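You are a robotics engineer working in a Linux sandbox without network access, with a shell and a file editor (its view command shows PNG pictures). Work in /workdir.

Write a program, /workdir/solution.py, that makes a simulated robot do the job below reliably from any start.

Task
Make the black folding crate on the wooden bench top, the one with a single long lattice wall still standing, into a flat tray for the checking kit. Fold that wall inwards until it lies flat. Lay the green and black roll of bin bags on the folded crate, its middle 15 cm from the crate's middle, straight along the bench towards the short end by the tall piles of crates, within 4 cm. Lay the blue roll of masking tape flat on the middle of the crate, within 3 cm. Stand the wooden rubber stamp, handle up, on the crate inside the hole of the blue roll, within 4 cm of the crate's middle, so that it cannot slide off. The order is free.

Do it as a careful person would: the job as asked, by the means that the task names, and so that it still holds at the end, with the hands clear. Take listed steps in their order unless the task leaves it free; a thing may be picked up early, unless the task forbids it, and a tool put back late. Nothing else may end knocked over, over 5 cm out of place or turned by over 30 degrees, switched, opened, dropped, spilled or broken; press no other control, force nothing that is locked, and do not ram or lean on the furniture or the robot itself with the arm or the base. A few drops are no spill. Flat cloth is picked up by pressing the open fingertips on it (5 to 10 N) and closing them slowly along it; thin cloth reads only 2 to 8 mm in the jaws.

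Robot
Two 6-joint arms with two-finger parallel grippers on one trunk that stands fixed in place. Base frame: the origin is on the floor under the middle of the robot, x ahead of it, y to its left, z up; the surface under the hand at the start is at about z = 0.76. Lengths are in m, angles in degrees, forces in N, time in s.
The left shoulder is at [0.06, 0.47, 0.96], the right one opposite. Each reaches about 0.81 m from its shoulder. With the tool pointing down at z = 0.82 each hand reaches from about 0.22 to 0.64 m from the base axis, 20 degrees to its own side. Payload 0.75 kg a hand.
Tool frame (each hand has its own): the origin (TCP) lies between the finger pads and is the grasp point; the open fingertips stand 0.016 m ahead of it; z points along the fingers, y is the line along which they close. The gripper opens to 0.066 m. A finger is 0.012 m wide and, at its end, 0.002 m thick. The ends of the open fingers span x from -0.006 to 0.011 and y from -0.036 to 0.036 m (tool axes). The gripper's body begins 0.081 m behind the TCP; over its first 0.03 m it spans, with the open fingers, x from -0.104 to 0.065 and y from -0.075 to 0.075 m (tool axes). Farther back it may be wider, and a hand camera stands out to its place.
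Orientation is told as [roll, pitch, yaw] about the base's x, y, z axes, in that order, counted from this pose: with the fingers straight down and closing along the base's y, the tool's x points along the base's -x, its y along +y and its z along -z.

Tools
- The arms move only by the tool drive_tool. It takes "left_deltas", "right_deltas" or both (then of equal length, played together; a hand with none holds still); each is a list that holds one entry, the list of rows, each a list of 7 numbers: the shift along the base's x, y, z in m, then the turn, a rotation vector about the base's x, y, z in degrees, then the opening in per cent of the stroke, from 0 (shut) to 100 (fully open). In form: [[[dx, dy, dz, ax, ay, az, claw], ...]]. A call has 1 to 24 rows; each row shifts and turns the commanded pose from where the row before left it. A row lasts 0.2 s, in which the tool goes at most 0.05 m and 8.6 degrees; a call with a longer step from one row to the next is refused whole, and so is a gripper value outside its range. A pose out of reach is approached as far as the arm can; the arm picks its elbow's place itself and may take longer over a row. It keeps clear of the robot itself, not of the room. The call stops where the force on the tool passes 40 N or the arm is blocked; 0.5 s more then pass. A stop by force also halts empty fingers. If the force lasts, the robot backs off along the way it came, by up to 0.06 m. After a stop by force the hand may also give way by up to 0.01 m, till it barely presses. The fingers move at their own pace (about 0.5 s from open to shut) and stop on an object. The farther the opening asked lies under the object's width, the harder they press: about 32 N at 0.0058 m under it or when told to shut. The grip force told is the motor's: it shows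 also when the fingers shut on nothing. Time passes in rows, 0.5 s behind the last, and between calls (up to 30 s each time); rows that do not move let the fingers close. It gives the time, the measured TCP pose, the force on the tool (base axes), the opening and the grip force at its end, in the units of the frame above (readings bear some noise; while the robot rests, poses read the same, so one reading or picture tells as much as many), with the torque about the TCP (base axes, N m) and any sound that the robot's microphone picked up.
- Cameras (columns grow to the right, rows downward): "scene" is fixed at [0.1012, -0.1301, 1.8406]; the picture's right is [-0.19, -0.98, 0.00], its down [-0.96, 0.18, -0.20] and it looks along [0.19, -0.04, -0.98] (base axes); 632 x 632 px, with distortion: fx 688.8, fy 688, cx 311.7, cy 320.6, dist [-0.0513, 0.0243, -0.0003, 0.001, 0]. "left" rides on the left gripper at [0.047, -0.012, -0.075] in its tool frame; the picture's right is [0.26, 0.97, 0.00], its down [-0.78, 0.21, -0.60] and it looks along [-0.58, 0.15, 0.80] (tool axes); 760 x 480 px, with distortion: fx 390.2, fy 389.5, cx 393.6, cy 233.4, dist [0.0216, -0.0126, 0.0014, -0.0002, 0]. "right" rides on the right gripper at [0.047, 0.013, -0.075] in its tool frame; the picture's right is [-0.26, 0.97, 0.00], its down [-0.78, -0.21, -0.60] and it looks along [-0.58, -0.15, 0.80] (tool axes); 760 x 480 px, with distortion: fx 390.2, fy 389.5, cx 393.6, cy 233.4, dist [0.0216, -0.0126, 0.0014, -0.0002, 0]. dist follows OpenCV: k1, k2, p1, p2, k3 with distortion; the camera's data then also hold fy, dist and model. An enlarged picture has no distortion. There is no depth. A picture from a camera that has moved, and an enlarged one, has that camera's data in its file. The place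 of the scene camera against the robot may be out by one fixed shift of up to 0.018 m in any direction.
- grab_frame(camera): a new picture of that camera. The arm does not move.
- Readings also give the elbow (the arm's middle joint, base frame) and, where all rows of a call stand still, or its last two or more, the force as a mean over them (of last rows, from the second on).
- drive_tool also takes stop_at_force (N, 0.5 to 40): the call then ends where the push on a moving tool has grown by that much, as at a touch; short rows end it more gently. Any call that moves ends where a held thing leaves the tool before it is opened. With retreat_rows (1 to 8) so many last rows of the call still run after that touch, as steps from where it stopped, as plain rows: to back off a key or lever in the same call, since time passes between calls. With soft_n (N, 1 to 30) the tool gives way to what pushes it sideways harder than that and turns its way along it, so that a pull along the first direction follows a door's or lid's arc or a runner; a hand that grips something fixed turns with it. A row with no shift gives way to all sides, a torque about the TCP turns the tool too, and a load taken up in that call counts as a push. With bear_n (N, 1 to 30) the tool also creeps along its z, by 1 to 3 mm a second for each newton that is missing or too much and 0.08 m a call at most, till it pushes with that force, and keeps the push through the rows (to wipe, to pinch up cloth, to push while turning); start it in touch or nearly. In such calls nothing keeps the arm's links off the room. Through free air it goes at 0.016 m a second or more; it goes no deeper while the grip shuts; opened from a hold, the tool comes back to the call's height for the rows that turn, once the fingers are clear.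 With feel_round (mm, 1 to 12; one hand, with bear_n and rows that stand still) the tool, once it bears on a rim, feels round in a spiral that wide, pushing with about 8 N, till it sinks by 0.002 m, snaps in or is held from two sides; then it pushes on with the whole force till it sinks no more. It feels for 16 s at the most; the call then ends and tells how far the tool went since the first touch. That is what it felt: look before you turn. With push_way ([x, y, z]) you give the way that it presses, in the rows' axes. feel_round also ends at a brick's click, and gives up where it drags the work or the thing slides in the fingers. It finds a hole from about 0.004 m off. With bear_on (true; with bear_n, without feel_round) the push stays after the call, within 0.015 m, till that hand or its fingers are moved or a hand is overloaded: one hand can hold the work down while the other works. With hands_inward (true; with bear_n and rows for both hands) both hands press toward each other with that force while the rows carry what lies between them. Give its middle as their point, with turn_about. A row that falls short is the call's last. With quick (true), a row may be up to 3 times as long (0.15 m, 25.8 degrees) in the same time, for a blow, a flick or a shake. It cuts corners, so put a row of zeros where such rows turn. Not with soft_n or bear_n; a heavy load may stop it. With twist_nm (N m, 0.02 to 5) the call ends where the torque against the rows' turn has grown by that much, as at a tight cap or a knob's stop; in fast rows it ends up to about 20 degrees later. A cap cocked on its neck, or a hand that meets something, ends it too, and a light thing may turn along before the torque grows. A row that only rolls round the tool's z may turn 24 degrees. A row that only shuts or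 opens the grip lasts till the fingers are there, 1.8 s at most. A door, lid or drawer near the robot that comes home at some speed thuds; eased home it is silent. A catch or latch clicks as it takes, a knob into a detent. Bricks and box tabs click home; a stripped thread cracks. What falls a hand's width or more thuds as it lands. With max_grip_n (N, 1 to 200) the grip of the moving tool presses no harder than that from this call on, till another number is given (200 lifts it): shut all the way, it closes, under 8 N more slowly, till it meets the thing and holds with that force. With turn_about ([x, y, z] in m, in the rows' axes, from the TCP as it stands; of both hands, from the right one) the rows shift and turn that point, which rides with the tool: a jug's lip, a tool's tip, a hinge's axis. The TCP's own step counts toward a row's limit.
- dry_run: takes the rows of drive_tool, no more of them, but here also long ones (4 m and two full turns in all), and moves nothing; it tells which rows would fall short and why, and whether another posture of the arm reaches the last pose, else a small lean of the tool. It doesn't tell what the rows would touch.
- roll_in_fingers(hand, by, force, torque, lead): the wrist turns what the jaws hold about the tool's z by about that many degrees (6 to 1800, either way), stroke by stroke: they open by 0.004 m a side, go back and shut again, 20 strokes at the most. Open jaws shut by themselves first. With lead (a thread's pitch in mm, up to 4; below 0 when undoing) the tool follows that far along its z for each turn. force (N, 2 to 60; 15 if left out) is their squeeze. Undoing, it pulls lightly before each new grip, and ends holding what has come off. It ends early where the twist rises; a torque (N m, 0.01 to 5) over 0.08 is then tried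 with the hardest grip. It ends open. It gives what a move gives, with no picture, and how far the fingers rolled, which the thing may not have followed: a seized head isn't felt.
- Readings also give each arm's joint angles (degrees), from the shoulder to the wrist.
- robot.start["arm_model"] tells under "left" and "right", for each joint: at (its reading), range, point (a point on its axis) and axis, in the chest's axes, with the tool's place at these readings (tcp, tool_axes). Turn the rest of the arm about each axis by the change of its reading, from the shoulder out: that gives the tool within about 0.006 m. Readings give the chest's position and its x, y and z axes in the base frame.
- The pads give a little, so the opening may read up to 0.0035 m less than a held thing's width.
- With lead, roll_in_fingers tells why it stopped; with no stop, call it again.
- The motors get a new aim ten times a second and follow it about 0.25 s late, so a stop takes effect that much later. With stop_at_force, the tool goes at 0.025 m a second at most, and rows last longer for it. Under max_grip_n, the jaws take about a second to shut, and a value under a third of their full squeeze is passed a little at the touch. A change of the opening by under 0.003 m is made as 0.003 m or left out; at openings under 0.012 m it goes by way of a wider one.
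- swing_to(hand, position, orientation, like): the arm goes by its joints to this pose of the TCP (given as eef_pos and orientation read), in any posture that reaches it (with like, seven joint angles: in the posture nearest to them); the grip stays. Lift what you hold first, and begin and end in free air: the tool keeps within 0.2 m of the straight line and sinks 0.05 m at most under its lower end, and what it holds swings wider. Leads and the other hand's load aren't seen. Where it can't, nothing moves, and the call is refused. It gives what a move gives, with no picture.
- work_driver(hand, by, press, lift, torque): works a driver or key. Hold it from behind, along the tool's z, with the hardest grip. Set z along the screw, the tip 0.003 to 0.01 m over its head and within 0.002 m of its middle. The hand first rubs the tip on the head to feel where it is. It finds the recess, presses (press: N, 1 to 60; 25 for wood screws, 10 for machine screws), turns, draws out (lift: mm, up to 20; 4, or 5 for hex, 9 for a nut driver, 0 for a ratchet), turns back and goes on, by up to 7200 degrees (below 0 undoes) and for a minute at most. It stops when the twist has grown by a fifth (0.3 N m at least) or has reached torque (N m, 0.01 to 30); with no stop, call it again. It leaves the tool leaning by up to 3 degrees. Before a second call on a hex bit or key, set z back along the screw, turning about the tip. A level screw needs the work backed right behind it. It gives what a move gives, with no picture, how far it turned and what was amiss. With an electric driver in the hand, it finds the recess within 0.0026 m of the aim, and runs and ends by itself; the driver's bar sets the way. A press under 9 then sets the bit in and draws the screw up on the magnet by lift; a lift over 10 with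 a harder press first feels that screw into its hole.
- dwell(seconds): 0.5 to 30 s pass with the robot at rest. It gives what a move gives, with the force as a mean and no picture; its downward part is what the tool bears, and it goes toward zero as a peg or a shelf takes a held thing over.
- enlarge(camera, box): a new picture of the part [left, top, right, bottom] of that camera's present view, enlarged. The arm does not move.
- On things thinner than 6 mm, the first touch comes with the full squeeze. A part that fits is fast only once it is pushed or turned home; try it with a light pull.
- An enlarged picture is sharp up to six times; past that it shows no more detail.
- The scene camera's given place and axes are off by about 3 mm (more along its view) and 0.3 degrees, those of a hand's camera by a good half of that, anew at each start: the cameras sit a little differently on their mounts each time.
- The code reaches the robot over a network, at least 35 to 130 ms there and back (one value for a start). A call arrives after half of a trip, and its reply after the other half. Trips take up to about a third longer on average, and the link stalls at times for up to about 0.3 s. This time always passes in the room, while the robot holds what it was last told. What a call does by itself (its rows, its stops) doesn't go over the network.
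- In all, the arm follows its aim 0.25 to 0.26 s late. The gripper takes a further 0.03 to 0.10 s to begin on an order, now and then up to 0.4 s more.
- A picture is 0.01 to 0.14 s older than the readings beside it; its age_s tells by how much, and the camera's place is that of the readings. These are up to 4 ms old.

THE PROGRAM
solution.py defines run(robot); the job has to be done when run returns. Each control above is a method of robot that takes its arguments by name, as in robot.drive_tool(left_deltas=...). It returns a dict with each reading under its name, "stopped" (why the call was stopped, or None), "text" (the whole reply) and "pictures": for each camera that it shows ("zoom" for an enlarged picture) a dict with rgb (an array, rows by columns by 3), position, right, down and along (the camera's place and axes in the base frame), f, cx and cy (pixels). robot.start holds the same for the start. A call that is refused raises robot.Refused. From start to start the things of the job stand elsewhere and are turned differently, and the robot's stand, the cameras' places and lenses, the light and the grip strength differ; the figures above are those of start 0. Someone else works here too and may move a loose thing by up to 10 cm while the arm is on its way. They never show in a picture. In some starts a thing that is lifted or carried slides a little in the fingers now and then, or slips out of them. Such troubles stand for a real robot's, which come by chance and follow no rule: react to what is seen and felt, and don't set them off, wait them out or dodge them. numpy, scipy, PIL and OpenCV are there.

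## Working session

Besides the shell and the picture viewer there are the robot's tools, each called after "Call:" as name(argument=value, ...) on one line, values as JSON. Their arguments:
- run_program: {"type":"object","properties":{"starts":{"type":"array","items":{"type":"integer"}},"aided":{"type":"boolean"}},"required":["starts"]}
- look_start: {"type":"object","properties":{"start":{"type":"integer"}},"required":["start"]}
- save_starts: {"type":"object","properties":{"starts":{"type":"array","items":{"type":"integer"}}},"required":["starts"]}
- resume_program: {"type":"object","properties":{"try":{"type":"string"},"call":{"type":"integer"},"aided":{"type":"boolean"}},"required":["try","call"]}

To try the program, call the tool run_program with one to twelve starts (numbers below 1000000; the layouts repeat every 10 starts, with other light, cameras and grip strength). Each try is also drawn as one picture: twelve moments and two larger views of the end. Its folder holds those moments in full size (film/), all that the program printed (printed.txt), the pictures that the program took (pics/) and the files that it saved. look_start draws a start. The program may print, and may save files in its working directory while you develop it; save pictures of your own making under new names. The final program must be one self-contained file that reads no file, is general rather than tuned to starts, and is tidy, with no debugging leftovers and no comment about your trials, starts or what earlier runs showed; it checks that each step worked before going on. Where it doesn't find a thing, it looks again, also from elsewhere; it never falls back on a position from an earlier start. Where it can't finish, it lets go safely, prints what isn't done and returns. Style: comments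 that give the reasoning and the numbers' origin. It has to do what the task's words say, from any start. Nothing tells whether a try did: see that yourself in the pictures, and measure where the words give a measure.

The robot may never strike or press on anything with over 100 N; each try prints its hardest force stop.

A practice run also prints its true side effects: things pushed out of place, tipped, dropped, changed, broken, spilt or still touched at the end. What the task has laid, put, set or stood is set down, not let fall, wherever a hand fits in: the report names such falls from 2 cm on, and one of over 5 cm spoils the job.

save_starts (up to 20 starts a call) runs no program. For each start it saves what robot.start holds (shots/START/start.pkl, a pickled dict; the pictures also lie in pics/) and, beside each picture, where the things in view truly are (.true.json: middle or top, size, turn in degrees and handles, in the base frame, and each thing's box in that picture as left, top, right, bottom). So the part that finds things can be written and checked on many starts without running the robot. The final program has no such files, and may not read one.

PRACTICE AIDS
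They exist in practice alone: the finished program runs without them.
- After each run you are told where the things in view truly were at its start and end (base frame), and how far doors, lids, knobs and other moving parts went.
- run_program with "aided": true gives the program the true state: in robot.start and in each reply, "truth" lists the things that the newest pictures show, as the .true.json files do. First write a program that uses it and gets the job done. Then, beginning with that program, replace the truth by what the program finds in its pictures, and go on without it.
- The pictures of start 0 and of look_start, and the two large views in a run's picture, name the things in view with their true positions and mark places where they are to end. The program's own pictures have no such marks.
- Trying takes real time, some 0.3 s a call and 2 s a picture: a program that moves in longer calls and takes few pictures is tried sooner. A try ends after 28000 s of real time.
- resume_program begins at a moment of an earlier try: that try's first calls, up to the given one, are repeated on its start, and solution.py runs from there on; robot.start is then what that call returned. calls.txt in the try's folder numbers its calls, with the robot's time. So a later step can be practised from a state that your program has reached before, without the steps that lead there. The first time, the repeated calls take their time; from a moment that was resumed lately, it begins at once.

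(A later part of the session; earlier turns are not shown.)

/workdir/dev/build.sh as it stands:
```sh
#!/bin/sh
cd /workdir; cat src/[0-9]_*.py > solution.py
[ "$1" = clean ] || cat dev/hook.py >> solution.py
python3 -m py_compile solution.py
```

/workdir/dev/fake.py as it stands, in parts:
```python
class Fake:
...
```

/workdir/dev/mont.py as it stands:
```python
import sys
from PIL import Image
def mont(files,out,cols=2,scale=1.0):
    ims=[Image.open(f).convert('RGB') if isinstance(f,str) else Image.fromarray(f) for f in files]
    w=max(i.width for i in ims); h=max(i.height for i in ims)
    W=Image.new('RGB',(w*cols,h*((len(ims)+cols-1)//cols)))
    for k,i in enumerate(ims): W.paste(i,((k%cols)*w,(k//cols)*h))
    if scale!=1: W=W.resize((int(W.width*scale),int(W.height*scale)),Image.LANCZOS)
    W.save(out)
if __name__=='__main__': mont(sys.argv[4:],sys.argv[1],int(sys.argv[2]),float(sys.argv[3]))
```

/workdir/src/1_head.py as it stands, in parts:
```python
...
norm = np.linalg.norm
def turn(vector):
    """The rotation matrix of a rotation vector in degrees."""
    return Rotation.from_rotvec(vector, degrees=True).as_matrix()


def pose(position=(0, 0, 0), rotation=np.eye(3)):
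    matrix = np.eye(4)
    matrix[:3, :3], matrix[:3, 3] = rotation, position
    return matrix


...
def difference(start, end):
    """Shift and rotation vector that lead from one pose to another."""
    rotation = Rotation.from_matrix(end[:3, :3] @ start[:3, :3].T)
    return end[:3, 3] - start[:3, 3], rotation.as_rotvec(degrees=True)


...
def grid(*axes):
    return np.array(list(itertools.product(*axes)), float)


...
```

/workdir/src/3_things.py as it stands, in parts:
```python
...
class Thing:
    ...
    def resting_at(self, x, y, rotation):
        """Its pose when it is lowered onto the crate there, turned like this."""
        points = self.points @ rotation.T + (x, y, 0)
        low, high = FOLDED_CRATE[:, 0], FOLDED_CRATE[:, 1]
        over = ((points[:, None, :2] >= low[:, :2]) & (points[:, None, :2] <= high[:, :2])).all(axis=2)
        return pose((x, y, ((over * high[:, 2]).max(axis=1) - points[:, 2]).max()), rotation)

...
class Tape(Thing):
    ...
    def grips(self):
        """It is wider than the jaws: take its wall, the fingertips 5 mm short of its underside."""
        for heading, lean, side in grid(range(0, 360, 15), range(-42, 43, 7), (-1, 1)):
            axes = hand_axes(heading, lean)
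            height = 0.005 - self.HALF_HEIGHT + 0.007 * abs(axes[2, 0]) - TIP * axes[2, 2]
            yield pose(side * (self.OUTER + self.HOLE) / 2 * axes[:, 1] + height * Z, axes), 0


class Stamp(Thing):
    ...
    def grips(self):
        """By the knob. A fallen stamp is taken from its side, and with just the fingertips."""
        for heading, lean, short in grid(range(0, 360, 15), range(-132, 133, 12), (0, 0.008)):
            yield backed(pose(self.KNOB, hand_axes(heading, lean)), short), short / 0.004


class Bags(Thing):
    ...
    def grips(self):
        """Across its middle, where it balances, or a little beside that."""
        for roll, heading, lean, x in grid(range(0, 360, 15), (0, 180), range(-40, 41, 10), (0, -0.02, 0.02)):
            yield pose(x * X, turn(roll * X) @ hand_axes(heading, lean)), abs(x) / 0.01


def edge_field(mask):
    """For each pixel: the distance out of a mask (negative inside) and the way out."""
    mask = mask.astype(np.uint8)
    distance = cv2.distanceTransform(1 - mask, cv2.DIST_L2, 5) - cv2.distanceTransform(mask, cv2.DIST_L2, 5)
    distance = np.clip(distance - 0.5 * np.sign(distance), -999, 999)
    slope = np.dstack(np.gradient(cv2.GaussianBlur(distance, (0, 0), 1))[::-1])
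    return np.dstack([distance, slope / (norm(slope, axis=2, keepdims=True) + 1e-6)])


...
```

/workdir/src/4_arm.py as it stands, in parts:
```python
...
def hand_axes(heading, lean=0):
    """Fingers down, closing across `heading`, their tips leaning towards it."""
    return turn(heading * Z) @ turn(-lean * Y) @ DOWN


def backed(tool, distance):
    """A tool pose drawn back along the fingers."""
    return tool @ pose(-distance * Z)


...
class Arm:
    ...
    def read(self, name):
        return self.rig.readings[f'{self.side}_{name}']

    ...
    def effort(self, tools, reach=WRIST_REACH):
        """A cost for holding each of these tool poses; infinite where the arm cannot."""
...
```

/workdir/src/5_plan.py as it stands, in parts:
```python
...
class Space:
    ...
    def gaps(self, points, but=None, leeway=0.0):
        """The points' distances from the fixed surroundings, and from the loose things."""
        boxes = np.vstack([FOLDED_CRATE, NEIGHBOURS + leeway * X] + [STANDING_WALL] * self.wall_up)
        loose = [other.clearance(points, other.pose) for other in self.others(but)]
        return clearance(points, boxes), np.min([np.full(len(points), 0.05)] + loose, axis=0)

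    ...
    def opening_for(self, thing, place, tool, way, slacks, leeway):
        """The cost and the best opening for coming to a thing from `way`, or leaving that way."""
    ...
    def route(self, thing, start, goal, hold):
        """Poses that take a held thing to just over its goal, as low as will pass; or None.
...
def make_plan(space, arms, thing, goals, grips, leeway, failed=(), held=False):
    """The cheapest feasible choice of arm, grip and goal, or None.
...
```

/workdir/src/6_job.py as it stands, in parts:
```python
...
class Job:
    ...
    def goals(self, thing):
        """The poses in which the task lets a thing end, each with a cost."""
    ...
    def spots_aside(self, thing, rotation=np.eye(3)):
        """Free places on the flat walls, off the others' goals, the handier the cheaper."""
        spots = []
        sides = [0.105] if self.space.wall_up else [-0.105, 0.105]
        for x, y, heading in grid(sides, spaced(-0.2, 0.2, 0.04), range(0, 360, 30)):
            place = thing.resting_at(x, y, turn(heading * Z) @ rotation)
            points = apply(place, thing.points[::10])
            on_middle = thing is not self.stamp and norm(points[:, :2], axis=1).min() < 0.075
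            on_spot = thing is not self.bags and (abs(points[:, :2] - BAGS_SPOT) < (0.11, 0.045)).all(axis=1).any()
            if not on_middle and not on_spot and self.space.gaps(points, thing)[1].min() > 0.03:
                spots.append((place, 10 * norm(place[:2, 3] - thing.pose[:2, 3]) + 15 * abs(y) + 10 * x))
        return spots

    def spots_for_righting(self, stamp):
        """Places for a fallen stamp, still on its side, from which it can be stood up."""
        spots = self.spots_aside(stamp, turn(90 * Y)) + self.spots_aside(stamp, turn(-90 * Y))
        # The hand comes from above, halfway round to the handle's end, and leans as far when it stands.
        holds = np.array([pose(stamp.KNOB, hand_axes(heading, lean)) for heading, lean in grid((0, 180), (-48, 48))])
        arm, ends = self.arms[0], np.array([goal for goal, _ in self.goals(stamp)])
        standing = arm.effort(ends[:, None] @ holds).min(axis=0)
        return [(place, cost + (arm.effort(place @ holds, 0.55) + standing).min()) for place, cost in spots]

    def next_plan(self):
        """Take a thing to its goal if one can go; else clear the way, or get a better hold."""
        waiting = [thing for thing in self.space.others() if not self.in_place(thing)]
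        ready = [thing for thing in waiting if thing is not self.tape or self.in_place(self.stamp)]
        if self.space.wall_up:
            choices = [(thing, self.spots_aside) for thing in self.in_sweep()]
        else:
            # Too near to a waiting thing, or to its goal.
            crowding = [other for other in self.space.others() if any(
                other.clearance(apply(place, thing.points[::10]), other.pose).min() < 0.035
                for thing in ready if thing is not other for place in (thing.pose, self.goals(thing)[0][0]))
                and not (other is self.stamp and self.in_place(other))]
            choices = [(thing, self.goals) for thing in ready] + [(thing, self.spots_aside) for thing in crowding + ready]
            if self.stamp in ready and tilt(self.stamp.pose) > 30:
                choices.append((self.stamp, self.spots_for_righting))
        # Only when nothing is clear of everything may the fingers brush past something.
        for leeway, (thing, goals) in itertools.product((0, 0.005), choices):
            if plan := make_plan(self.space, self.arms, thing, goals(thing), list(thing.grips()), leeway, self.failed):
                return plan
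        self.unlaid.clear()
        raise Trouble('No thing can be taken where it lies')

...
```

```bash
cd /workdir && cat dev/t8.py dev/hook.py dev/fake.py dev/sum.py
```

```text
exec(open('dev/data.py').read()); exec(open('dev/fake.py').read())
from multiprocessing import Pool
def mm(T): return '(%s|%s)'%(' '.join('%.0f'%v for v in T[:3,3]*1000),' '.join('%.0f'%v for v in Rotation.from_matrix(T[:3,:3]).as_rotvec(degrees=True)))
CS=[(.432,-.145),(.424,-.164),(.393,-.181),(.44,-.152),(.44,-.139),(.385,-.1),(.397,-.167),(.426,-.127),(.429,-.148),(.439,-.153)]
ST=pickle.load(open('shots/4/start.pkl','rb'))
def case(a):
    kind,seed=a; rng=np.random.default_rng(seed); u=rng.uniform
    j=Job(Fake(ST)); j.rig.crate=pose((*CS[seed%10],0.76)); j.space.wall_up=False; j.arms[0].sightings=[1]
    B,S,T=j.space.things; I=np.eye(3)
    for th,xy in ((B,(0.12,-0.181)),(S,(0.12,0)),(T,(0.105,0.15))): th.pose=th.resting_at(*xy,I)
    def done(*ths):
        for th in ths: th.pose=j.goals(th)[0][0]
    while 1:
        if kind=='moved':
            k=rng.integers(3); th=j.space.things[k]; done(*j.space.things[:k]); a_=u(0,6.28); r=u(.04,.1)
            x,y=np.array([(0.12,-0.181),(0.12,0),(0.105,0.15)][k])+r*np.array([np.cos(a_),np.sin(a_)]); p=th.resting_at(x,y,turn(u(-30,30)*Z))
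            if apply(p,th.points)[:,0].max()>0.22 or abs(y)>0.27:
                for t,xy in ((B,(0.12,-0.181)),(S,(0.12,0))): t.pose=t.resting_at(*xy,I)
                continue
        elif kind=='lying':
            th=S; done(B); p=S.resting_at(rng.choice([1,1,-1])*u(.07,.15),u(-.06,.06),turn(u(0,360)*Z)@turn(89*Y))
        elif kind=='gaplying':
            th=S; done(B); p=S.resting_at(u(-.003,.003),u(-.04,.04),turn((rng.choice([90,-90])+u(-8,8))*Z)@turn(89*Y))
        elif kind=='gaplean':
            th=S; done(B); sg=rng.choice([1,-1]); an=u(25,66); R=turn(u(-10,10)*Z)@turn(sg*an*Y)
            for x in np.arange(0.04,-0.02,-0.001):
                p=S.resting_at(sg*x,0,R); p[1,3]=u(-.02,.02)
                if apply(p,S.points)[:,2].min()<0.009: break
        elif kind=='tapetilt':
            th=T; done(B,S); sg=rng.choice([1,-1]); p=pose((sg*0.023,u(.068,.1)*rng.choice([1,1,-1]),0.052),turn(-sg*22*Y))
        elif kind=='tapeover':
            th=T; done(B); sg=rng.choice([1,-1]); S.pose=pose((sg*0.008,0,0.036),turn(sg*55*Y)); S.pose=S.resting_at(sg*0.005,0,turn(sg*55*Y)); p=T.resting_at(0,0,turn(-sg*19*Y)); p[2,3]=0.072
        elif kind=='rolled':
            th=B; p=B.resting_at(u(0,.1),u(-.18,-.13),turn(u(-20,20)*Z)@turn(rng.choice([52,-52])*X))
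        elif kind=='bagsgap':
            th=B; p=B.resting_at(0,u(-.18,-.1),turn(u(85,95)*Z))
        if kind=='tapeover' or j.space.gaps(apply(p,th.points[::5]),th)[1].min()>0.003: break
    th.pose=p; out=[kind,str(seed),th.name[-5:],mm(p)]; t0=time.time(); n=0
    while j.undone() and n<8:
        try: p=j.next_plan()
        except Trouble: out.append('FAIL'); break
        p.thing.pose=p.goal; n+=1; p.arm.sightings=[1]; out.append(p.thing.name[-5:]+':'+p.arm.side[0]+mm(p.goal))
    return not j.undone(),n,time.time()-t0,' '.join(out)
if __name__=='__main__':
    n=int(sys.argv[1])
    for kind in sys.argv[2:]:
        with Pool(2) as P: R=P.map(case,[(kind,s) for s in range(n)])
        print(kind,'solved',sum(r[0] for r in R),'/',n,'moves',[r[1] for r in R],'max cpu %.0f'%max(r[2] for r in R),flush=True)
        for r in [r for r in R if not r[0]][:4]: print('   ',r[3][:250])


# ======================= DEV HOOK
import pickle, time, traceback, functools
np.set_printoptions(precision=1,suppress=True,linewidth=200)
_run=run; G={'n':0,'truth':{},'c0':None}
def log(*a): open('log.txt','a').write(' '.join(map(str,a))+'\n')
def mm(T): return '(%s|%s)'%(' '.join('%.0f'%v for v in T[:3,3]*1000),' '.join('%.0f'%v for v in Rotation.from_matrix(T[:3,:3]).as_rotvec(degrees=True)))
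def tr(name):
    t=G['truth'].get(name); c=G['truth'].get('folding crate')
    if not t or not c: return ''
    p=turn(-(c['yaw']+90)*Z)@(np.array(t['centre'])-[*c['centre'][:2],0.76])
    return 'true(%s|yaw %d tilt %d)%s'%(' '.join('%.0f'%v for v in p*1000),t['yaw'],t['tilt'],'' if t['n']==G['n'] else '*')
class Proxy:
    def __init__(s,r): s._r=r; s.start=r.start; s.Refused=r.Refused; s._see(r.start)
    def _see(s,r):
        for t in r.get('truth') or []:
            nm=t['name']
            if nm=='side flap': nm+='N' if t['axis'][1]<0 else 'F'
            G['truth'][nm]=dict(t,n=G['n'])
    def __getattr__(s,name):
        f=getattr(s._r,name)
        def g(**k):
            r=f(**k); G['n']+=1
            if name in('grab_frame','enlarge'):
                s._see(r); j=G['job']
                pickle.dump(dict(pic=list(r['pictures'].values())[0],truth=r.get('truth'),st={k:v for k,v in j.rig.readings.items() if k!='pictures'},crate=j.rig.crate,errors=[a.errors for a in j.arms],things=[t.pose for t in j.space.things]),open('p%03d.pkl'%G['n'],'wb'))
            else:
                h='right' if 'right_deltas' in k else 'left'
                heard=[l for l in r['text'].split('\n') if 'heard' in l]
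                if r['stopped'] or heard: log('    #%d'%G['n'],'STOP',r['stopped'],heard)
                open('moves.txt','a').write('#%d %s n%d %s %s %s F%s w%s\n'%(G['n'],h[0],len(k[h+'_deltas'][0]),{a:b for a,b in k.items() if 'deltas' not in a and a!='turn_about'} or '',np.sum(k[h+'_deltas'][0],0)[:3]*1000,np.array(r[h+'_eef_pos'])*1000,r[h+'_wrist_force'],r[h+'_gripper_width']))
            return r
        return g
def hook(cls,name,after):
    f=getattr(cls,name) if cls else globals()[name]
    @functools.wraps(f)
    def g(*a,**k):
        t0=time.process_time()
        try: r=f(*a,**k)
        except Trouble as e:
            if not getattr(e,'seen',0): log('  #%d TROUBLE in'%G['n'],name,e); e.seen=1
            raise
        if after: after(r,time.process_time()-t0,*a,**k)
        return r
    setattr(cls,name,g) if cls else globals().__setitem__(name,g)
def _survey(r,t,j):
    c=G['truth'].get('folding crate'); G['c0']=G['c0'] or c
    log('#%d t=%.0f survey cpu %.0f crate'%(G['n'],j.rig.readings['time_s'],t),mm(j.rig.crate),'wall_up',j.space.wall_up,'moved',c and (np.array(c['centre'])-G['c0']['centre'])*1000,G['truth'].get('side flapN',{}).get('now'))
    for th in j.space.things: log('   ',th.name,None if th.pose is None else mm(th.pose),'%.2f'%G.get(th.name,-1),tr(th.name),'OK' if j.in_place(th) else '')
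hook(Job,'survey',_survey)
hook(None,'locate',lambda r,t,th,*a:G.__setitem__(th.name,r[0]))
hook(Arm,'sight_slots',lambda r,t,a,s:log('  #%d slots'%G['n'],mm(a.pose @ pose(rotation=DOWN)),[len(x[3]) for x in a.sightings],a.solve_errors()*1000 if a.sightings else '',a.errors[:6],a.errors[6:]*1000))
hook(None,'make_plan',lambda p,t,sp,arms,th,*a,**k:log('  plan cpu %.1f'%t,th.name,p and (p.arm.side,'take',mm(th.pose@p.hold@pose(rotation=DOWN)),'d %.3f'%norm(p.arm.stretch(th.pose@p.hold)),'goal',mm(p.goal),'put',mm(p.goal@p.hold@pose(rotation=DOWN)),'open %.0f %.0f'%(p.opening*1000,p.release*1000),[mm(r) for r in p.route])))
def _fit(r,t,sights,place,spread,*a,**k):
    if spread[0]<0.05 and not (a and spread[4]>1): log('    #%d %s'%(G['n'],'hand' if a else 'ABOVE' if k else 'rest'),mm(r),'%.2f'%sights[0].misfit(r),tr(sights[0].thing.name))
hook(None,'fit',_fit)
for n in('fold','take','carry','set_down','calibrate','next_plan','back_off'): hook(Job,n,lambda r,t,*a,n=n:log('  #%d %s done'%(G['n'],n)) if n in('fold','take','set_down','back_off') else None)
_init=Job.__init__
def _i(s,r): _init(s,r); G['job']=s
Job.__init__=_i
SAB=None
def _sab():
    """drop a held thing at a chosen place: SAB = {key: [(thing index, x, y, z or None, rotvec), ...]}"""
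    _carry=Job.carry
    def carry(j,plan):
        todo=G.get('sab')
        if todo and plan.thing is j.space.things[todo[0][0]]:
            _,x,y,z,r=todo.pop(0); arm,th=plan.arm,plan.thing
            j.look_again(arm,th,0.03); hold=inv(th.pose)@arm.pose; p=th.pose.copy(); p[2,3]=z
            arm.move(p@hold,0.012,0.008); p=pose((x,y,z),turn(r)@p[:3,:3]); arm.move(p@hold,0.012,0.004)
            arm.set_opening(min(th.width+0.024,STROKE)); log('  SABOTAGE',th.name,x,y,z,r); raise Trouble('sabotage')
        return _carry(j,plan)
    Job.carry=carry
_sab()
def run(robot):
    if SAB:
        c=[t for t in robot.start['truth'] if t['name']=='folding crate'][0]['centre']
        cs=[(.432,-.145),(.424,-.164),(.393,-.181),(.44,-.152),(.44,-.139),(.385,-.1),(.397,-.167),(.426,-.127),(.429,-.148),(.439,-.153)]
        G['sab']=list(SAB.get(int(np.argmin(norm(np.array(cs)-c[:2],axis=1))),[]))
    try: _run(Proxy(robot))
    except Exception: log(traceback.format_exc()); raise
class Fake:
    def __init__(s,start): s.start=start
    def grab_frame(s,camera): return {'pictures':{camera:s.d['pic']}}
def setup(s):
    st=pickle.load(open(f'shots/{s}/start.pkl','rb')); f=Fake(st); rig=Rig(f); arm=Arm(rig,'right')
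    def at(n,run=f'006_start{s}'):
        f.d=L(f'{run}/{n}'); rig.readings=f.d['st']; return f.d
    return rig,arm,at
import sys,glob,re
for d in sorted(glob.glob('runs/%s_*'%sys.argv[1])):
    print('==',d)
    try: ls=open(d+'/log.txt').read().split('\n')
    except: continue
    last=max([i for i,l in enumerate(ls) if 'survey cpu' in l] or [0])
    for i,l in enumerate(ls):
        if 'TROUBLE' in l or 'STOP' in l or 'Error' in l or 'open 0 ' in l or l.endswith('None') and 'plan' in l: print('  ',l.strip()[:int(sys.argv[2]) if len(sys.argv)>2 else 130])
    print('  ',ls[last][:120]); print('    ',' ; '.join(re.sub(r'\|[-0-9 ]*\)',')',l.strip().split(' ',1)[1] if l.strip() else '') for l in ls[last+1:last+4]))
```

```bash
cd /workdir && python3 - <<'E'
import re
p='src/3_things.py'; s=open(p).read()
old=s[s.index('        """Across its middle, where it balances'):s.index('def edge_field')]
new='''        """Across its middle, where it balances, or a little beside that.

        One that has rolled is taken aslant, and with just the fingertips.
        """
        for roll, heading, lean, x, short in grid(
                range(0, 360, 15), (0, 180), range(-40, 41, 10), (0, -0.02, 0.02), (0, 0.009)):
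            tool = pose(x * X, turn(roll * X) @ hand_axes(heading, lean))
            yield backed(tool, short), abs(x) / 0.01 + short / 0.003


'''
s=s.replace(old,new); open(p,'w').write(s)
p='src/6_job.py'; s=open(p).read()
old='''            if not on_middle and not on_spot and self.space.gaps(points, thing)[1].min() > 0.03:
                spots.append((place, 10 * norm(place[:2, 3] - thing.pose[:2, 3]) + 15 * abs(y) + 10 * x))
'''
new='''            shift, swing = map(norm, difference(thing.pose, place))
            elsewhere = shift > 0.02 or swing > 20
            if elsewhere and not on_middle and not on_spot and self.space.gaps(points, thing)[1].min() > 0.03:
                spots.append((place, 10 * shift + 15 * abs(y) + 10 * x))
'''
assert old in s; s=s.replace(old,new); open(p,'w').write(s)
E
cat dev/data.py; OMP_NUM_THREADS=1 timeout 550 python3 dev/t8.py 12 rolled gaplying
```

```text
import sys,glob,json,pickle,time,os; sys.path.insert(0,'dev')
from mont import mont
exec(''.join(open(f).read() for f in sorted(glob.glob('src/[1-%s]_*.py'%os.environ.get('N','9')))))
np.set_printoptions(precision=1,suppress=True,linewidth=170)
L=lambda n: pickle.load(open(f'runs/{n}.pkl','rb'))
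def truth(d):
    T={t['name']:t for t in d['truth']}; t=T['folding crate']; c=np.array(t['centre']); c[2]=0.76
    return pose(c),T
def tpose(d,th,C):
    T={t['name']:t for t in d['truth']}
    if th.name not in T: return None
    t=T[th.name]; return inv(C)@pose(t['centre'],turn(Z*(t['yaw']+(0 if isinstance(th,Bags) else 90))))
def draw(s,place,zoom=None):
    im=s.view.rgb.copy()//2+30; im[~s.absent]=im[~s.absent]//2+np.uint8([0,0,70]); im[s.colour>0]=(120,120,0)
    px,_=s.view.project(s.shown(place))
    for u,v in px[abs(px).max(1)<2000]: cv2.circle(im,(int(u+.5),int(v+.5)),0,(255,255,255),-1)
    if zoom:
        c=px.mean(0); im=cv2.warpAffine(im,np.array([[zoom,0,200-zoom*c[0]],[0,zoom,200-zoom*c[1]]]),(400,400),flags=cv2.INTER_NEAREST)
    return im
def scene(n,slots):
    d=L(n); C,T=truth(d); v=View(d['pic']); told=v.pose.copy(); v.pose=inv(C)@told
    r,_=register(v,slots,0*Z,0.03,spaced(-.016,.016,.008),spaced(-2,2,0.5)); return d,v,C,len(r),inv(told)
rolled solved 12 / 12 moves [3, 3, 3, 3, 3, 3, 3, 3, 3, 3, 3, 3] max cpu 31
gaplying solved 11 / 12 moves [3, 3, 2, 2, 3, 3, 4, 4, 3, 2, 4, 8] max cpu 122
    gaplying 11 stamp (-2 -0 24|74 65 -75) stamp:r(-105 -40 58|91 52 -91) stamp:r(-105 0 58|110 30 -110) stamp:r(-105 -40 58|110 30 -110) stamp:r(-105 0 58|110 30 -110) stamp:r(-105 -40 58|110 30 -110) stamp:r(-105 0 58|110 30 -110) stamp:r(-105 -40 58|1
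```

```bash
cd /workdir && cat > /tmp/d1.py <<'E'
exec(open('dev/data.py').read()); exec(open('dev/fake.py').read())
def mm(T): return '(%s|%s)'%(' '.join('%.0f'%v for v in T[:3,3]*1000),' '.join('%.0f'%v for v in Rotation.from_matrix(T[:3,:3]).as_rotvec(degrees=True)))
ST=pickle.load(open('shots/4/start.pkl','rb'))
j=Job(Fake(ST)); j.rig.crate=pose((.424,-.164,0.76)); j.space.wall_up=False; j.arms[0].sightings=[1]
B,S,T=j.space.things; I=np.eye(3)
for th,xy in ((B,(0.12,-0.181)),(S,(0.12,0)),(T,(0.105,0.15))): th.pose=th.resting_at(*xy,I)
B.pose=j.goals(B)[0][0]
S.pose=pose((-.002,0,.024),turn((74,65,-75)))
sp=sorted(j.spots_for_righting(S),key=lambda p:p[1])
for p,c in sp[:8]: print(mm(p),'handle',p[:3,2].round(2),round(c,1))
arm=j.arms[0]
for r,y in (((91,52,-91),-.04),((110,30,-110),0)):
  S.pose=S.resting_at(-.105,y,turn(r)); print('handle',S.pose[:3,2].round(2)*100)
  for h,l in grid((0,180),(-48,48)):
    hold=pose(S.KNOB,hand_axes(h,l)); tk=S.pose@hold
    if not np.isfinite(arm.effort(tk)): continue
    print(h,l,arm.effort(tk),j.space.opening_for(S,S.pose,tk,-tk[:3,2],(0.013,0.006),0))
    for g,_ in j.goals(S):
        e=arm.effort(g@hold)
        if np.isfinite(e):
            rt=j.space.route(S,S.pose,g,hold)
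            print('   ',mm(g),e.round(1),j.space.opening_for(S,g,g@hold,Z,(0.01,0.005),0), rt and arm.effort(np.array(rt)@hold,0.582))
E
OMP_NUM_THREADS=1 python3 /tmp/d1.py
```

```text
(-105 0 58|127 -0 127) handle [ 1. -0.  0.] 4.0
(-105 0 58|0 90 0) handle [1. 0. 0.] 4.0
(-105 0 58|-47 -81 -47) handle [-0.5  0.9  0. ] 4.1
(-105 0 58|-91 52 91) handle [-0.5  0.9  0. ] 4.1
(-105 0 58|110 -30 110) handle [ 0.9 -0.5  0. ] 4.3
(-105 0 58|24 88 -24) handle [ 0.9 -0.5  0. ] 4.3
(-105 -40 58|-69 -69 -69) handle [0. 1. 0.] 4.4
(-105 -40 58|-69 69 69) handle [0. 1. 0.] 4.4
handle [-51. -86.   0.]
180.0 -48.0 1.5451860465982181 (np.float64(inf), 0.044)
    (0 0 47|0 0 -10) 4.5 (np.float64(inf), 0.042) [inf inf inf 4.5]
    (0 0 47|0 0 -20) 4.0 (np.float64(inf), 0.042) [inf inf inf  4.]
    (0 0 47|0 0 160) 7.0 (np.float64(inf), 0.042) [inf inf inf 7.4]
handle [-86. -51.   0.]
180.0 -48.0 1.625196924603841 (np.float64(inf), 0.044)
    (0 0 47|0 0 -10) 4.5 (np.float64(inf), 0.042) [inf inf inf 4.5]
    (0 0 47|0 0 -20) 4.0 (np.float64(inf), 0.042) [inf inf inf  4.]
    (0 0 47|0 0 160) 7.0 (np.float64(inf), 0.042) [inf inf inf 7.4]
```

```bash
cd /workdir && cat > /tmp/d1.py <<'E'
exec(open('dev/data.py').read()); exec(open('dev/fake.py').read())
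from multiprocessing import Pool
ST=pickle.load(open('shots/4/start.pkl','rb'))
def f(a):
  c,x=a
  j=Job(Fake(ST)); j.rig.crate=pose((*c,0.76)); j.space.wall_up=False; j.arms[0].sightings=[1]
  B,S,T=j.space.things; I=np.eye(3)
  for th,xy in ((B,(0.12,-0.181)),(S,(0.12,0)),(T,(0.105,0.15))): th.pose=th.resting_at(*xy,I)
  B.pose=j.goals(B)[0][0]; gr=list(S.grips()); out=''
  for h in range(0,360,30):
    S.pose=S.resting_at(x,0,turn(h*Z)@turn(90*Y))
    p=make_plan(j.space,j.arms,S,j.goals(S),gr,0)
    out+=' %d:%s'%(h,p.arm.side[0] if p else '-')
  return '%s %s %s'%(c,x,out)
with Pool(2) as P:
  for r in P.map(f,[(c,x) for c in ((.424,-.164),(.385,-.1),(.44,-.139),(.393,-.181)) for x in (-.105,.105)]): print(r)
E
time OMP_NUM_THREADS=1 python3 /tmp/d1.py
```

```text
(0.424, -0.164) -0.105  0:r 30:r 60:r 90:r 120:r 150:r 180:r 210:- 240:- 270:- 300:- 330:r
(0.424, -0.164) 0.105  0:- 30:- 60:- 90:- 120:- 150:r 180:r 210:- 240:- 270:- 300:- 330:-
(0.385, -0.1) -0.105  0:r 30:- 60:l 90:- 120:r 150:r 180:r 210:- 240:- 270:- 300:- 330:r
(0.385, -0.1) 0.105  0:- 30:- 60:- 90:- 120:- 150:r 180:r 210:- 240:- 270:- 300:- 330:-
(0.44, -0.139) -0.105  0:r 30:- 60:- 90:r 120:r 150:r 180:r 210:- 240:- 270:- 300:- 330:r
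(0.44, -0.139) 0.105  0:- 30:- 60:- 90:- 120:- 150:r 180:r 210:- 240:- 270:- 300:- 330:-
(0.393, -0.181) -0.105  0:r 30:r 60:r 90:r 120:r 150:r 180:r 210:- 240:- 270:- 300:- 330:r
(0.393, -0.181) 0.105  0:- 30:- 60:- 90:- 120:- 150:r 180:r 210:- 240:- 270:- 300:- 330:-
real	0m33.734s
user	1m5.408s
sys	0m0.618s
```

```bash
cd /workdir && python3 - <<'E'
p='src/6_job.py'; s=open(p).read()
old=s[s.index('    def spots_for_righting'):s.index('    def next_plan')]
new='''    def spots_for_righting(self, stamp):
        """Places for a fallen stamp, still on its side, from which it is easily stood up.

        On the near wall with its handle across the bench, the wrist only has to nod.
        """
        spots = self.spots_aside(stamp, turn(90 * Y)) + self.spots_aside(stamp, turn(-90 * Y))
        return [(place, cost + 30 * (1 - abs(place[0, 2]))) for place, cost in spots if place[0, 3] < 0]

'''
s=s.replace(old,new); open(p,'w').write(s)
E
OMP_NUM_THREADS=1 timeout 570 python3 dev/t8.py 12 gaplying lying moved
```

```text
gaplying solved 12 / 12 moves [3, 3, 2, 2, 3, 3, 3, 3, 3, 2, 3, 3] max cpu 16
lying solved 12 / 12 moves [2, 3, 3, 3, 3, 2, 2, 3, 3, 3, 3, 3] max cpu 15
moved solved 12 / 12 moves [1, 2, 1, 2, 1, 1, 2, 2, 1, 1, 2, 3] max cpu 14
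```

```bash
cd /workdir && OMP_NUM_THREADS=1 timeout 400 python3 dev/t8.py 4 bagsgap
```

```text
bagsgap solved 4 / 4 moves [3, 3, 3, 3] max cpu 12
```

```bash
cd /workdir && sh dev/build.sh && echo 'SAB={8:[(2,-0.03,-0.02,0.115,(0,0,0))],5:[(1,0.1,0.0,0.11,(0,55,0))]}' >> solution.py
```

```text
(no output)
```

Call:
run_program(starts=[18,15], aided=true)

```text
start 18: the program ran to its end; ended at 294 s after 199 calls; force stops 0; side effects: none; picture: runs/014_start18/film.png
truly, at the start (base frame, m): side flap middle [0.244, -0.148, 0.858], turned to 90.0 degrees (shut 0.0, open 90.0); roll of bin bags middle [0.549, -0.329, 0.829], turned 0.0 degrees; folding crate middle [0.429, -0.148, 0.782], turned -90.0 degrees; masking tape middle [0.534, 0.002, 0.814], turned -90.0 degrees; rubber stamp middle [0.549, -0.148, 0.841], turned -90.0 degrees; release bar middle [0.429, -0.006, 0.779], slid to -0.0 (shut 0.0, open 0.007); end flap middle [0.429, 0.055, 0.777], turned to -0.0 degrees (shut 0.0, open 90.0); release bar middle [0.429, -0.29, 0.779], slid to -0.0 (shut 0.0, open 0.007); end flap middle [0.429, -0.351, 0.777], turned to -0.0 degrees (shut 0.0, open 90.0); side flap middle [0.534, -0.148, 0.794], turned to -0.0 degrees (shut 0.0, open 90.0); red tape scrap middle [0.562, 0.222, 0.765], its own corners [[0.589, 0.25, 0.774], [0.526, 0.204, 0.76], [0.535, 0.191, 0.76], [0.596, 0.243, 0.761]], 97% lying open
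truly, at the end (base frame, m): side flap middle [0.323, -0.15, 0.794], turned to -0.0 degrees (shut 0.0, open 90.0); roll of bin bags middle [0.434, -0.301, 0.829], turned 1.0 degrees; folding crate middle [0.428, -0.15, 0.782], turned -90.0 degrees; masking tape middle [0.431, -0.15, 0.814], turned -91.0 degrees; rubber stamp middle [0.43, -0.149, 0.807], turned -87.0 degrees; end flap middle [0.428, -0.354, 0.777], turned to -0.0 degrees (shut 0.0, open 90.0); release bar middle [0.428, -0.292, 0.779], slid to -0.0 (shut 0.0, open 0.007)
truly, parts that move: side flap turns from 0 (shut) to 90 (open) degrees: 90 at the start, 90 to 90 on the way, 90 at the end; release bar slides from 0 (shut) to 7 (open) mm: -0 at the start, -0 to -0 on the way, -0 at the end; end flap turns from 0 (shut) to 90 (open) degrees: -0 at the start, -0 to -0 on the way, -0 at the end; end flap turns from 0 (shut) to 90 (open) degrees: -0 at the start, -0 to -0 on the way, -0 at the end; side flap turns from 0 (shut) to 90 (open) degrees: -0 at the start, -0 to -0 on the way, -0 at the end; side flap turns from 0 (shut) to 90 (open) degrees: 90 at the start, -0 to 90 on the way, -0 at the end; end flap turns from 0 (shut) to 90 (open) degrees: -0 at the start, -0 to -0 on the way, -0 at the end; labelled clamshell lid turns from 0 (shut) to 180 (open) degrees: 180.6 at the start, 180.6 to 180.6 on the way, 180.6 at the end
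sabotage.
The wall lies flat and the kit is in place.

start 15: the program ran to its end; ended at 405 s after 270 calls; force stops 0; side effects: fold crate is still touched; picture: runs/014_start15/film.png
truly, at the start (base frame, m): side flap middle [0.2, -0.1, 0.858], turned to 90.0 degrees (shut 0.0, open 90.0); roll of bin bags middle [0.505, -0.281, 0.829], turned 0.0 degrees; folding crate middle [0.385, -0.1, 0.782], turned -90.0 degrees; masking tape middle [0.49, 0.05, 0.814], turned -90.0 degrees; rubber stamp middle [0.505, -0.1, 0.841], turned -90.0 degrees; release bar middle [0.385, 0.042, 0.779], slid to -0.0 (shut 0.0, open 0.007); end flap middle [0.385, 0.103, 0.777], turned to -0.0 degrees (shut 0.0, open 90.0); side flap middle [0.49, -0.1, 0.794], turned to -0.0 degrees (shut 0.0, open 90.0); end flap middle [0.385, -0.304, 0.777], turned to -0.0 degrees (shut 0.0, open 90.0); release bar middle [0.385, -0.242, 0.779], slid to -0.0 (shut 0.0, open 0.007); red tape scrap middle [0.512, 0.221, 0.764], its own corners [[0.54, 0.249, 0.775], [0.476, 0.204, 0.76], [0.485, 0.191, 0.76], [0.546, 0.242, 0.762]], 96% lying open; clamshell lid middle [0.73, 0.11, 1.026], turned to 180.0 degrees (shut 0.0, open 180.0); clamshell lid middle [0.73, 0.11, 1.031], turned to 180.0 degrees (shut 0.0, open 180.0); clamshell lid middle [0.73, 0.11, 1.02], turned to 180.0 degrees (shut 0.0, open 180.0); clamshell lid middle [0.73, 0.11, 1.037], turned to 180.0 degrees (shut 0.0, open 180.0); clamshell lid middle [0.73, 0.11, 1.043], turned to 180.0 degrees (shut 0.0, open 180.0)
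truly, at the end (base frame, m): side flap middle [0.269, -0.099, 0.794], turned to -0.0 degrees (shut 0.0, open 90.0); roll of bin bags middle [0.376, -0.245, 0.829], turned -1.0 degrees; folding crate middle [0.374, -0.099, 0.782], turned -90.0 degrees; masking tape middle [0.373, -0.097, 0.814], turned -105.0 degrees; rubber stamp middle [0.374, -0.095, 0.807], turned -92.0 degrees; end flap middle [0.374, -0.303, 0.777], turned to -0.0 degrees (shut 0.0, open 90.0)
truly, parts that move: side flap turns from 0 (shut) to 90 (open) degrees: 90 at the start, 90 to 90 on the way, 90 at the end; release bar slides from 0 (shut) to 7 (open) mm: -0 at the start, -0 to -0 on the way, -0 at the end; end flap turns from 0 (shut) to 90 (open) degrees: -0 at the start, -0 to -0 on the way, -0 at the end; side flap turns from 0 (shut) to 90 (open) degrees: -0 at the start, -0 to -0 on the way, -0 at the end; end flap turns from 0 (shut) to 90 (open) degrees: -0 at the start, -0 to -0 on the way, -0 at the end; clamshell lid turns from 0 (shut) to 180 (open) degrees: 180 at the start, 180 to 180 on the way, 180 at the end; clamshell lid turns from 0 (shut) to 180 (open) degrees: 180 at the start, 180 to 180 on the way, 180 at the end; clamshell lid turns from 0 (shut) to 180 (open) degrees: 180 at the start, 180 to 180 on the way, 180 at the end
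The right hand stays 0.016 m from its aim.
The right hand stopped in row 1 (right hand): the held thing left the tool; the commanded pose is now the measured one.
The wall lies flat and the kit is in place.
```

```bash
cd /workdir && cut -c1-230 runs/014_start15/log.txt | grep -v '^    #.* \(rest\|hand\)' | head -90
```

```text
#4 t=7 survey cpu 2 crate (374 -102 766|-0 0 -0) wall_up True moved [0. 0. 0.] 90.0
    roll of bin bags (120 -180 68|0 -0 -0) 0.00 true(120 -181 69|yaw 0 tilt 2) 
    rubber stamp (120 0 81|-0 -0 -0) 0.00 true(120 0 81|yaw -90 tilt 0) 
    masking tape (104 150 55|0 -0 -0) 0.00 true(105 150 54|yaw -90 tilt 0) 
  #7 slots (-5 -5 243|-3 -2 -40) [33] [0.6] [ 0.5 -0.3  0.2 -1.8  0.8  0.6] [-4.2  2.2  4.2]
  #10 slots (-8 3 283|-0 -18 0) [33, 52] [1. 1.] [ 0.2  1.3 -0.8 -4.6 -1.6  0.8] [-31.9   2.6   3.3]
  #13 slots (9 -55 297|2 2 41) [33, 52, 61] [1.7 1.4 1.3] [-1.1  3.5 -1.9 -2.3 -2.1 -0.8] [-30.4  -3.9  23.8]
  #16 slots (56 -190 238|-0 1 80) [52, 61, 62] [0.9 0.9 0.9] [ 0.9 -0.7  0.7 -2.5  0.3  1.2] [-0.4  3.6  2.5]
#18 t=30 survey cpu 3 crate (374 -102 766|0 0 -0) wall_up True moved [0. 0. 0.] 90.0
    roll of bin bags (120 -180 68|0 -0 -0) 0.00 true(120 -181 69|yaw 0 tilt 2) 
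    rubber stamp (120 0 81|0 -0 -0) 0.00 true(120 0 81|yaw -90 tilt 0) 
    masking tape (104 150 55|0 -0 -0) 0.00 true(105 150 54|yaw -90 tilt 0) 
  #42 fold done
#45 t=84 survey cpu 2 crate (370 -101 766|0 -0 -0) wall_up False moved [-5.  1.  0.] -0.0
    roll of bin bags (120 -180 68|0 -0 -0) 0.00 true(120 -182 69|yaw 0 tilt 2) 
    rubber stamp (119 0 81|0 -0 1) 0.00 true(120 -1 81|yaw -90 tilt 0) 
    masking tape (104 150 55|0 -0 -1) 0.00 true(106 149 54|yaw -90 tilt 0) 
  plan cpu 0.5 roll of bin bags ('right', 'take', '(120 -180 68|-0 -10 -0)', 'd 0.441', 'goal', '(0 -150 68|0 0 0)', 'put', '(0 -150 68|0 -10 0)', 'open 66 66', ['(120 -180 85|0 -0 -0)', '(0 -150 85|0 0 0)'])
  #58 take done
  #75 set_down done
#77 t=123 survey cpu 2 crate (369 -101 766|0 -0 -0) wall_up False moved [-5.  1.  0.] -0.0
    roll of bin bags (4 -144 68|0 -0 -1) 0.00 true(2 -146 69|yaw -1 tilt 1) OK
    rubber stamp (119 0 81|0 -0 1) 0.00 true(120 -1 81|yaw -90 tilt 0) 
    masking tape (104 150 55|0 -0 1) 0.00 true(106 149 55|yaw -90 tilt 0) 
  plan cpu 0.2 rubber stamp ('right', 'take', '(119 0 100|10 -23 45)', 'd 0.490', 'goal', '(0 0 47|0 0 0)', 'put', '(0 0 66|9 -23 44)', 'open 58 52', ['(119 0 99|0 -0 1)', '(0 0 99|0 0 0)'])
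  #87 take done
  #99 back_off done
  #106 slots (48 -48 169|-0 0 40) [52, 61, 62, 44] [1.1 1.1 1.  1.6] [ 0.8  0.3  0.4 -2.6 -0.1  1.3] [-3.8  3.8  8.8]
#106 t=171 survey cpu 13 crate (370 -101 766|0 -0 -0) wall_up False moved [-5.  1.  0.] -0.0
    roll of bin bags (2 -145 68|0 -0 -1) 0.00 true(2 -146 69|yaw -1 tilt 2) OK
    rubber stamp (117 -0 59|-119 -8 -127) 0.01 true(118 -1 58|yaw -82 tilt 89) 
    masking tape (105 149 55|0 -0 1) 0.01 true(106 149 55|yaw -90 tilt 0) 
  plan cpu 0.0 rubber stamp None
  plan cpu 0.2 rubber stamp None
  plan cpu 0.9 rubber stamp ('right', 'take', '(133 2 68|1 -22 7)', 'd 0.519', 'goal', '(-105 0 58|127 -0 127)', 'put', '(-88 -0 66|-0 -18 -0)', 'open 58 52', ['(117 -0 75|-119 -8 -127)', '(-105 0 75|127 -0 127)'])
  #114 take done
  plan cpu 0.1 rubber stamp ('right', 'take', '(137 -3 83|-6 -24 1)', 'd 0.534', 'goal', '(-105 0 58|127 -0 127)', 'put', '(-87 -3 66|-8 -20 -5)', 'open 0 52', ['(119 -2 78|-119 -7 -128)', '(-105 0 78|127 -0 127)'])
  #135 TROUBLE in carry The right hand stopped in row 1 (right hand): the held thing left the tool; the commanded pose is now the measured one
  #137 back_off done
  #143 slots (47 -47 172|-0 -0 101) [52, 61, 62, 44] [1.1 1.1 1.  1.6] [ 0.8  0.3  0.4 -2.6 -0.1  1.3] [-3.8  3.8  8.8]
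#143 t=229 survey cpu 12 crate (363 -101 766|0 -0 -0) wall_up False moved [-11.   1.   0.] -0.0
    roll of bin bags (3 -145 68|0 -0 -1) 0.00 true(2 -146 69|yaw -1 tilt 2) OK
    rubber stamp (34 30 50|-56 52 -70) 0.03 true(33 31 50|yaw -173 tilt 69) 
    masking tape (105 148 53|-0 -0 -1) 0.03 true(105 149 55|yaw -90 tilt 0) 
  plan cpu 0.2 rubber stamp None
  plan cpu 0.6 rubber stamp ('right', 'take', '(54 32 64|1 11 7)', 'd 0.563', 'goal', '(-105 0 81|0 0 -60)', 'put', '(-111 -3 104|16 -59 27)', 'open 58 52', ['(34 30 94|-56 52 -70)', '(-4 22 94|-40 37 -69)', '(-4 22 109|-40 37 -69
  #153 take done
  plan cpu 0.3 rubber stamp ('right', 'take', '(55 29 108|1 11 6)', 'd 0.568', 'goal', '(-105 0 81|0 0 -60)', 'put', '(-122 -12 110|16 -59 26)', 'open 0 42', ['(34 29 95|-55 53 -71)', '(-5 21 95|-40 38 -69)', '(-5 21 108|-40 38 -6
  plan cpu 0.1 rubber stamp ('right', 'take', '(-84 -1 142|13 -42 22)', 'd 0.327', 'goal', '(-105 0 81|0 0 -60)', 'put', '(-122 -11 115|16 -59 27)', 'open 0 42', ['(-76 6 104|-13 12 -64)', '(-105 0 104|0 0 -60)'])
  #183 set_down done
#186 t=286 survey cpu 3 crate (363 -101 766|0 -0 -0) wall_up False moved [-11.   1.   0.] -0.0
    roll of bin bags (4 -145 68|-0 -0 -1) 0.00 true(2 -146 69|yaw -1 tilt 2) OK
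    rubber stamp (-96 15 81|0 -0 -67) 0.00 true(-97 14 81|yaw -157 tilt 0) 
    masking tape (104 149 55|0 -0 -1) 0.00 true(105 149 55|yaw -90 tilt 0) 
  plan cpu 0.4 rubber stamp ('right', 'take', '(-96 15 100|-0 -0 23)', 'd 0.445', 'goal', '(0 0 47|0 0 0)', 'put', '(0 0 66|0 0 90)', 'open 58 52', ['(-96 15 99|0 -0 -67)', '(0 0 99|0 0 0)'])
  #196 take done
  #216 set_down done
#219 t=331 survey cpu 3 crate (363 -101 766|0 -0 -0) wall_up False moved [-11.   1.   0.] -0.0
    roll of bin bags (4 -145 68|0 -0 -1) 0.00 true(2 -146 69|yaw -1 tilt 2) OK
    rubber stamp (-0 5 47|0 -0 -2) 0.00 true(0 4 47|yaw -92 tilt 0) OK
    masking tape (104 149 55|0 -0 0) 0.00 true(105 149 55|yaw -90 tilt 0) 
  plan cpu 3.8 masking tape ('right', 'take', '(127 109 65|7 -27 30)', 'd 0.555', 'goal', '(-0 5 55|0 0 -15)', 'put', '(12 -40 64|4 -28 15)', 'open 44 28', ['(104 149 75|0 -0 0)', '(52 77 75|0 -0 -7)', '(52 77 115|0 -0 -7)', '(-0 
  #228 take done
    #255 ABOVE (-2 6 115|-0 -0 -15) 0.00 true(-3 5 114|yaw -104 tilt 5)
  #262 set_down done
  #268 slots (-50 -44 173|0 -1 41) [52, 61, 62, 44, 53] [1.3 1.4 1.4 1.4 1.3] [ 0.7  0.4 -0.5 -2.7  0.2  0.9] [-8.6  2.4  5.3]
#268 t=396 survey cpu 6 crate (363 -101 766|0 -0 -0) wall_up False moved [-11.   1.   0.] -0.0
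    roll of bin bags (3 -146 68|0 -0 -1) 0.00 true(2 -146 69|yaw -1 tilt 2) OK
    rubber stamp (1 4 47|-0 -0 -5) 0.00 true(0 4 47|yaw -92 tilt 0) OK
    masking tape (-1 2 55|0 -0 -1) 0.00 true(-1 2 54|yaw -105 tilt 0) OK
```

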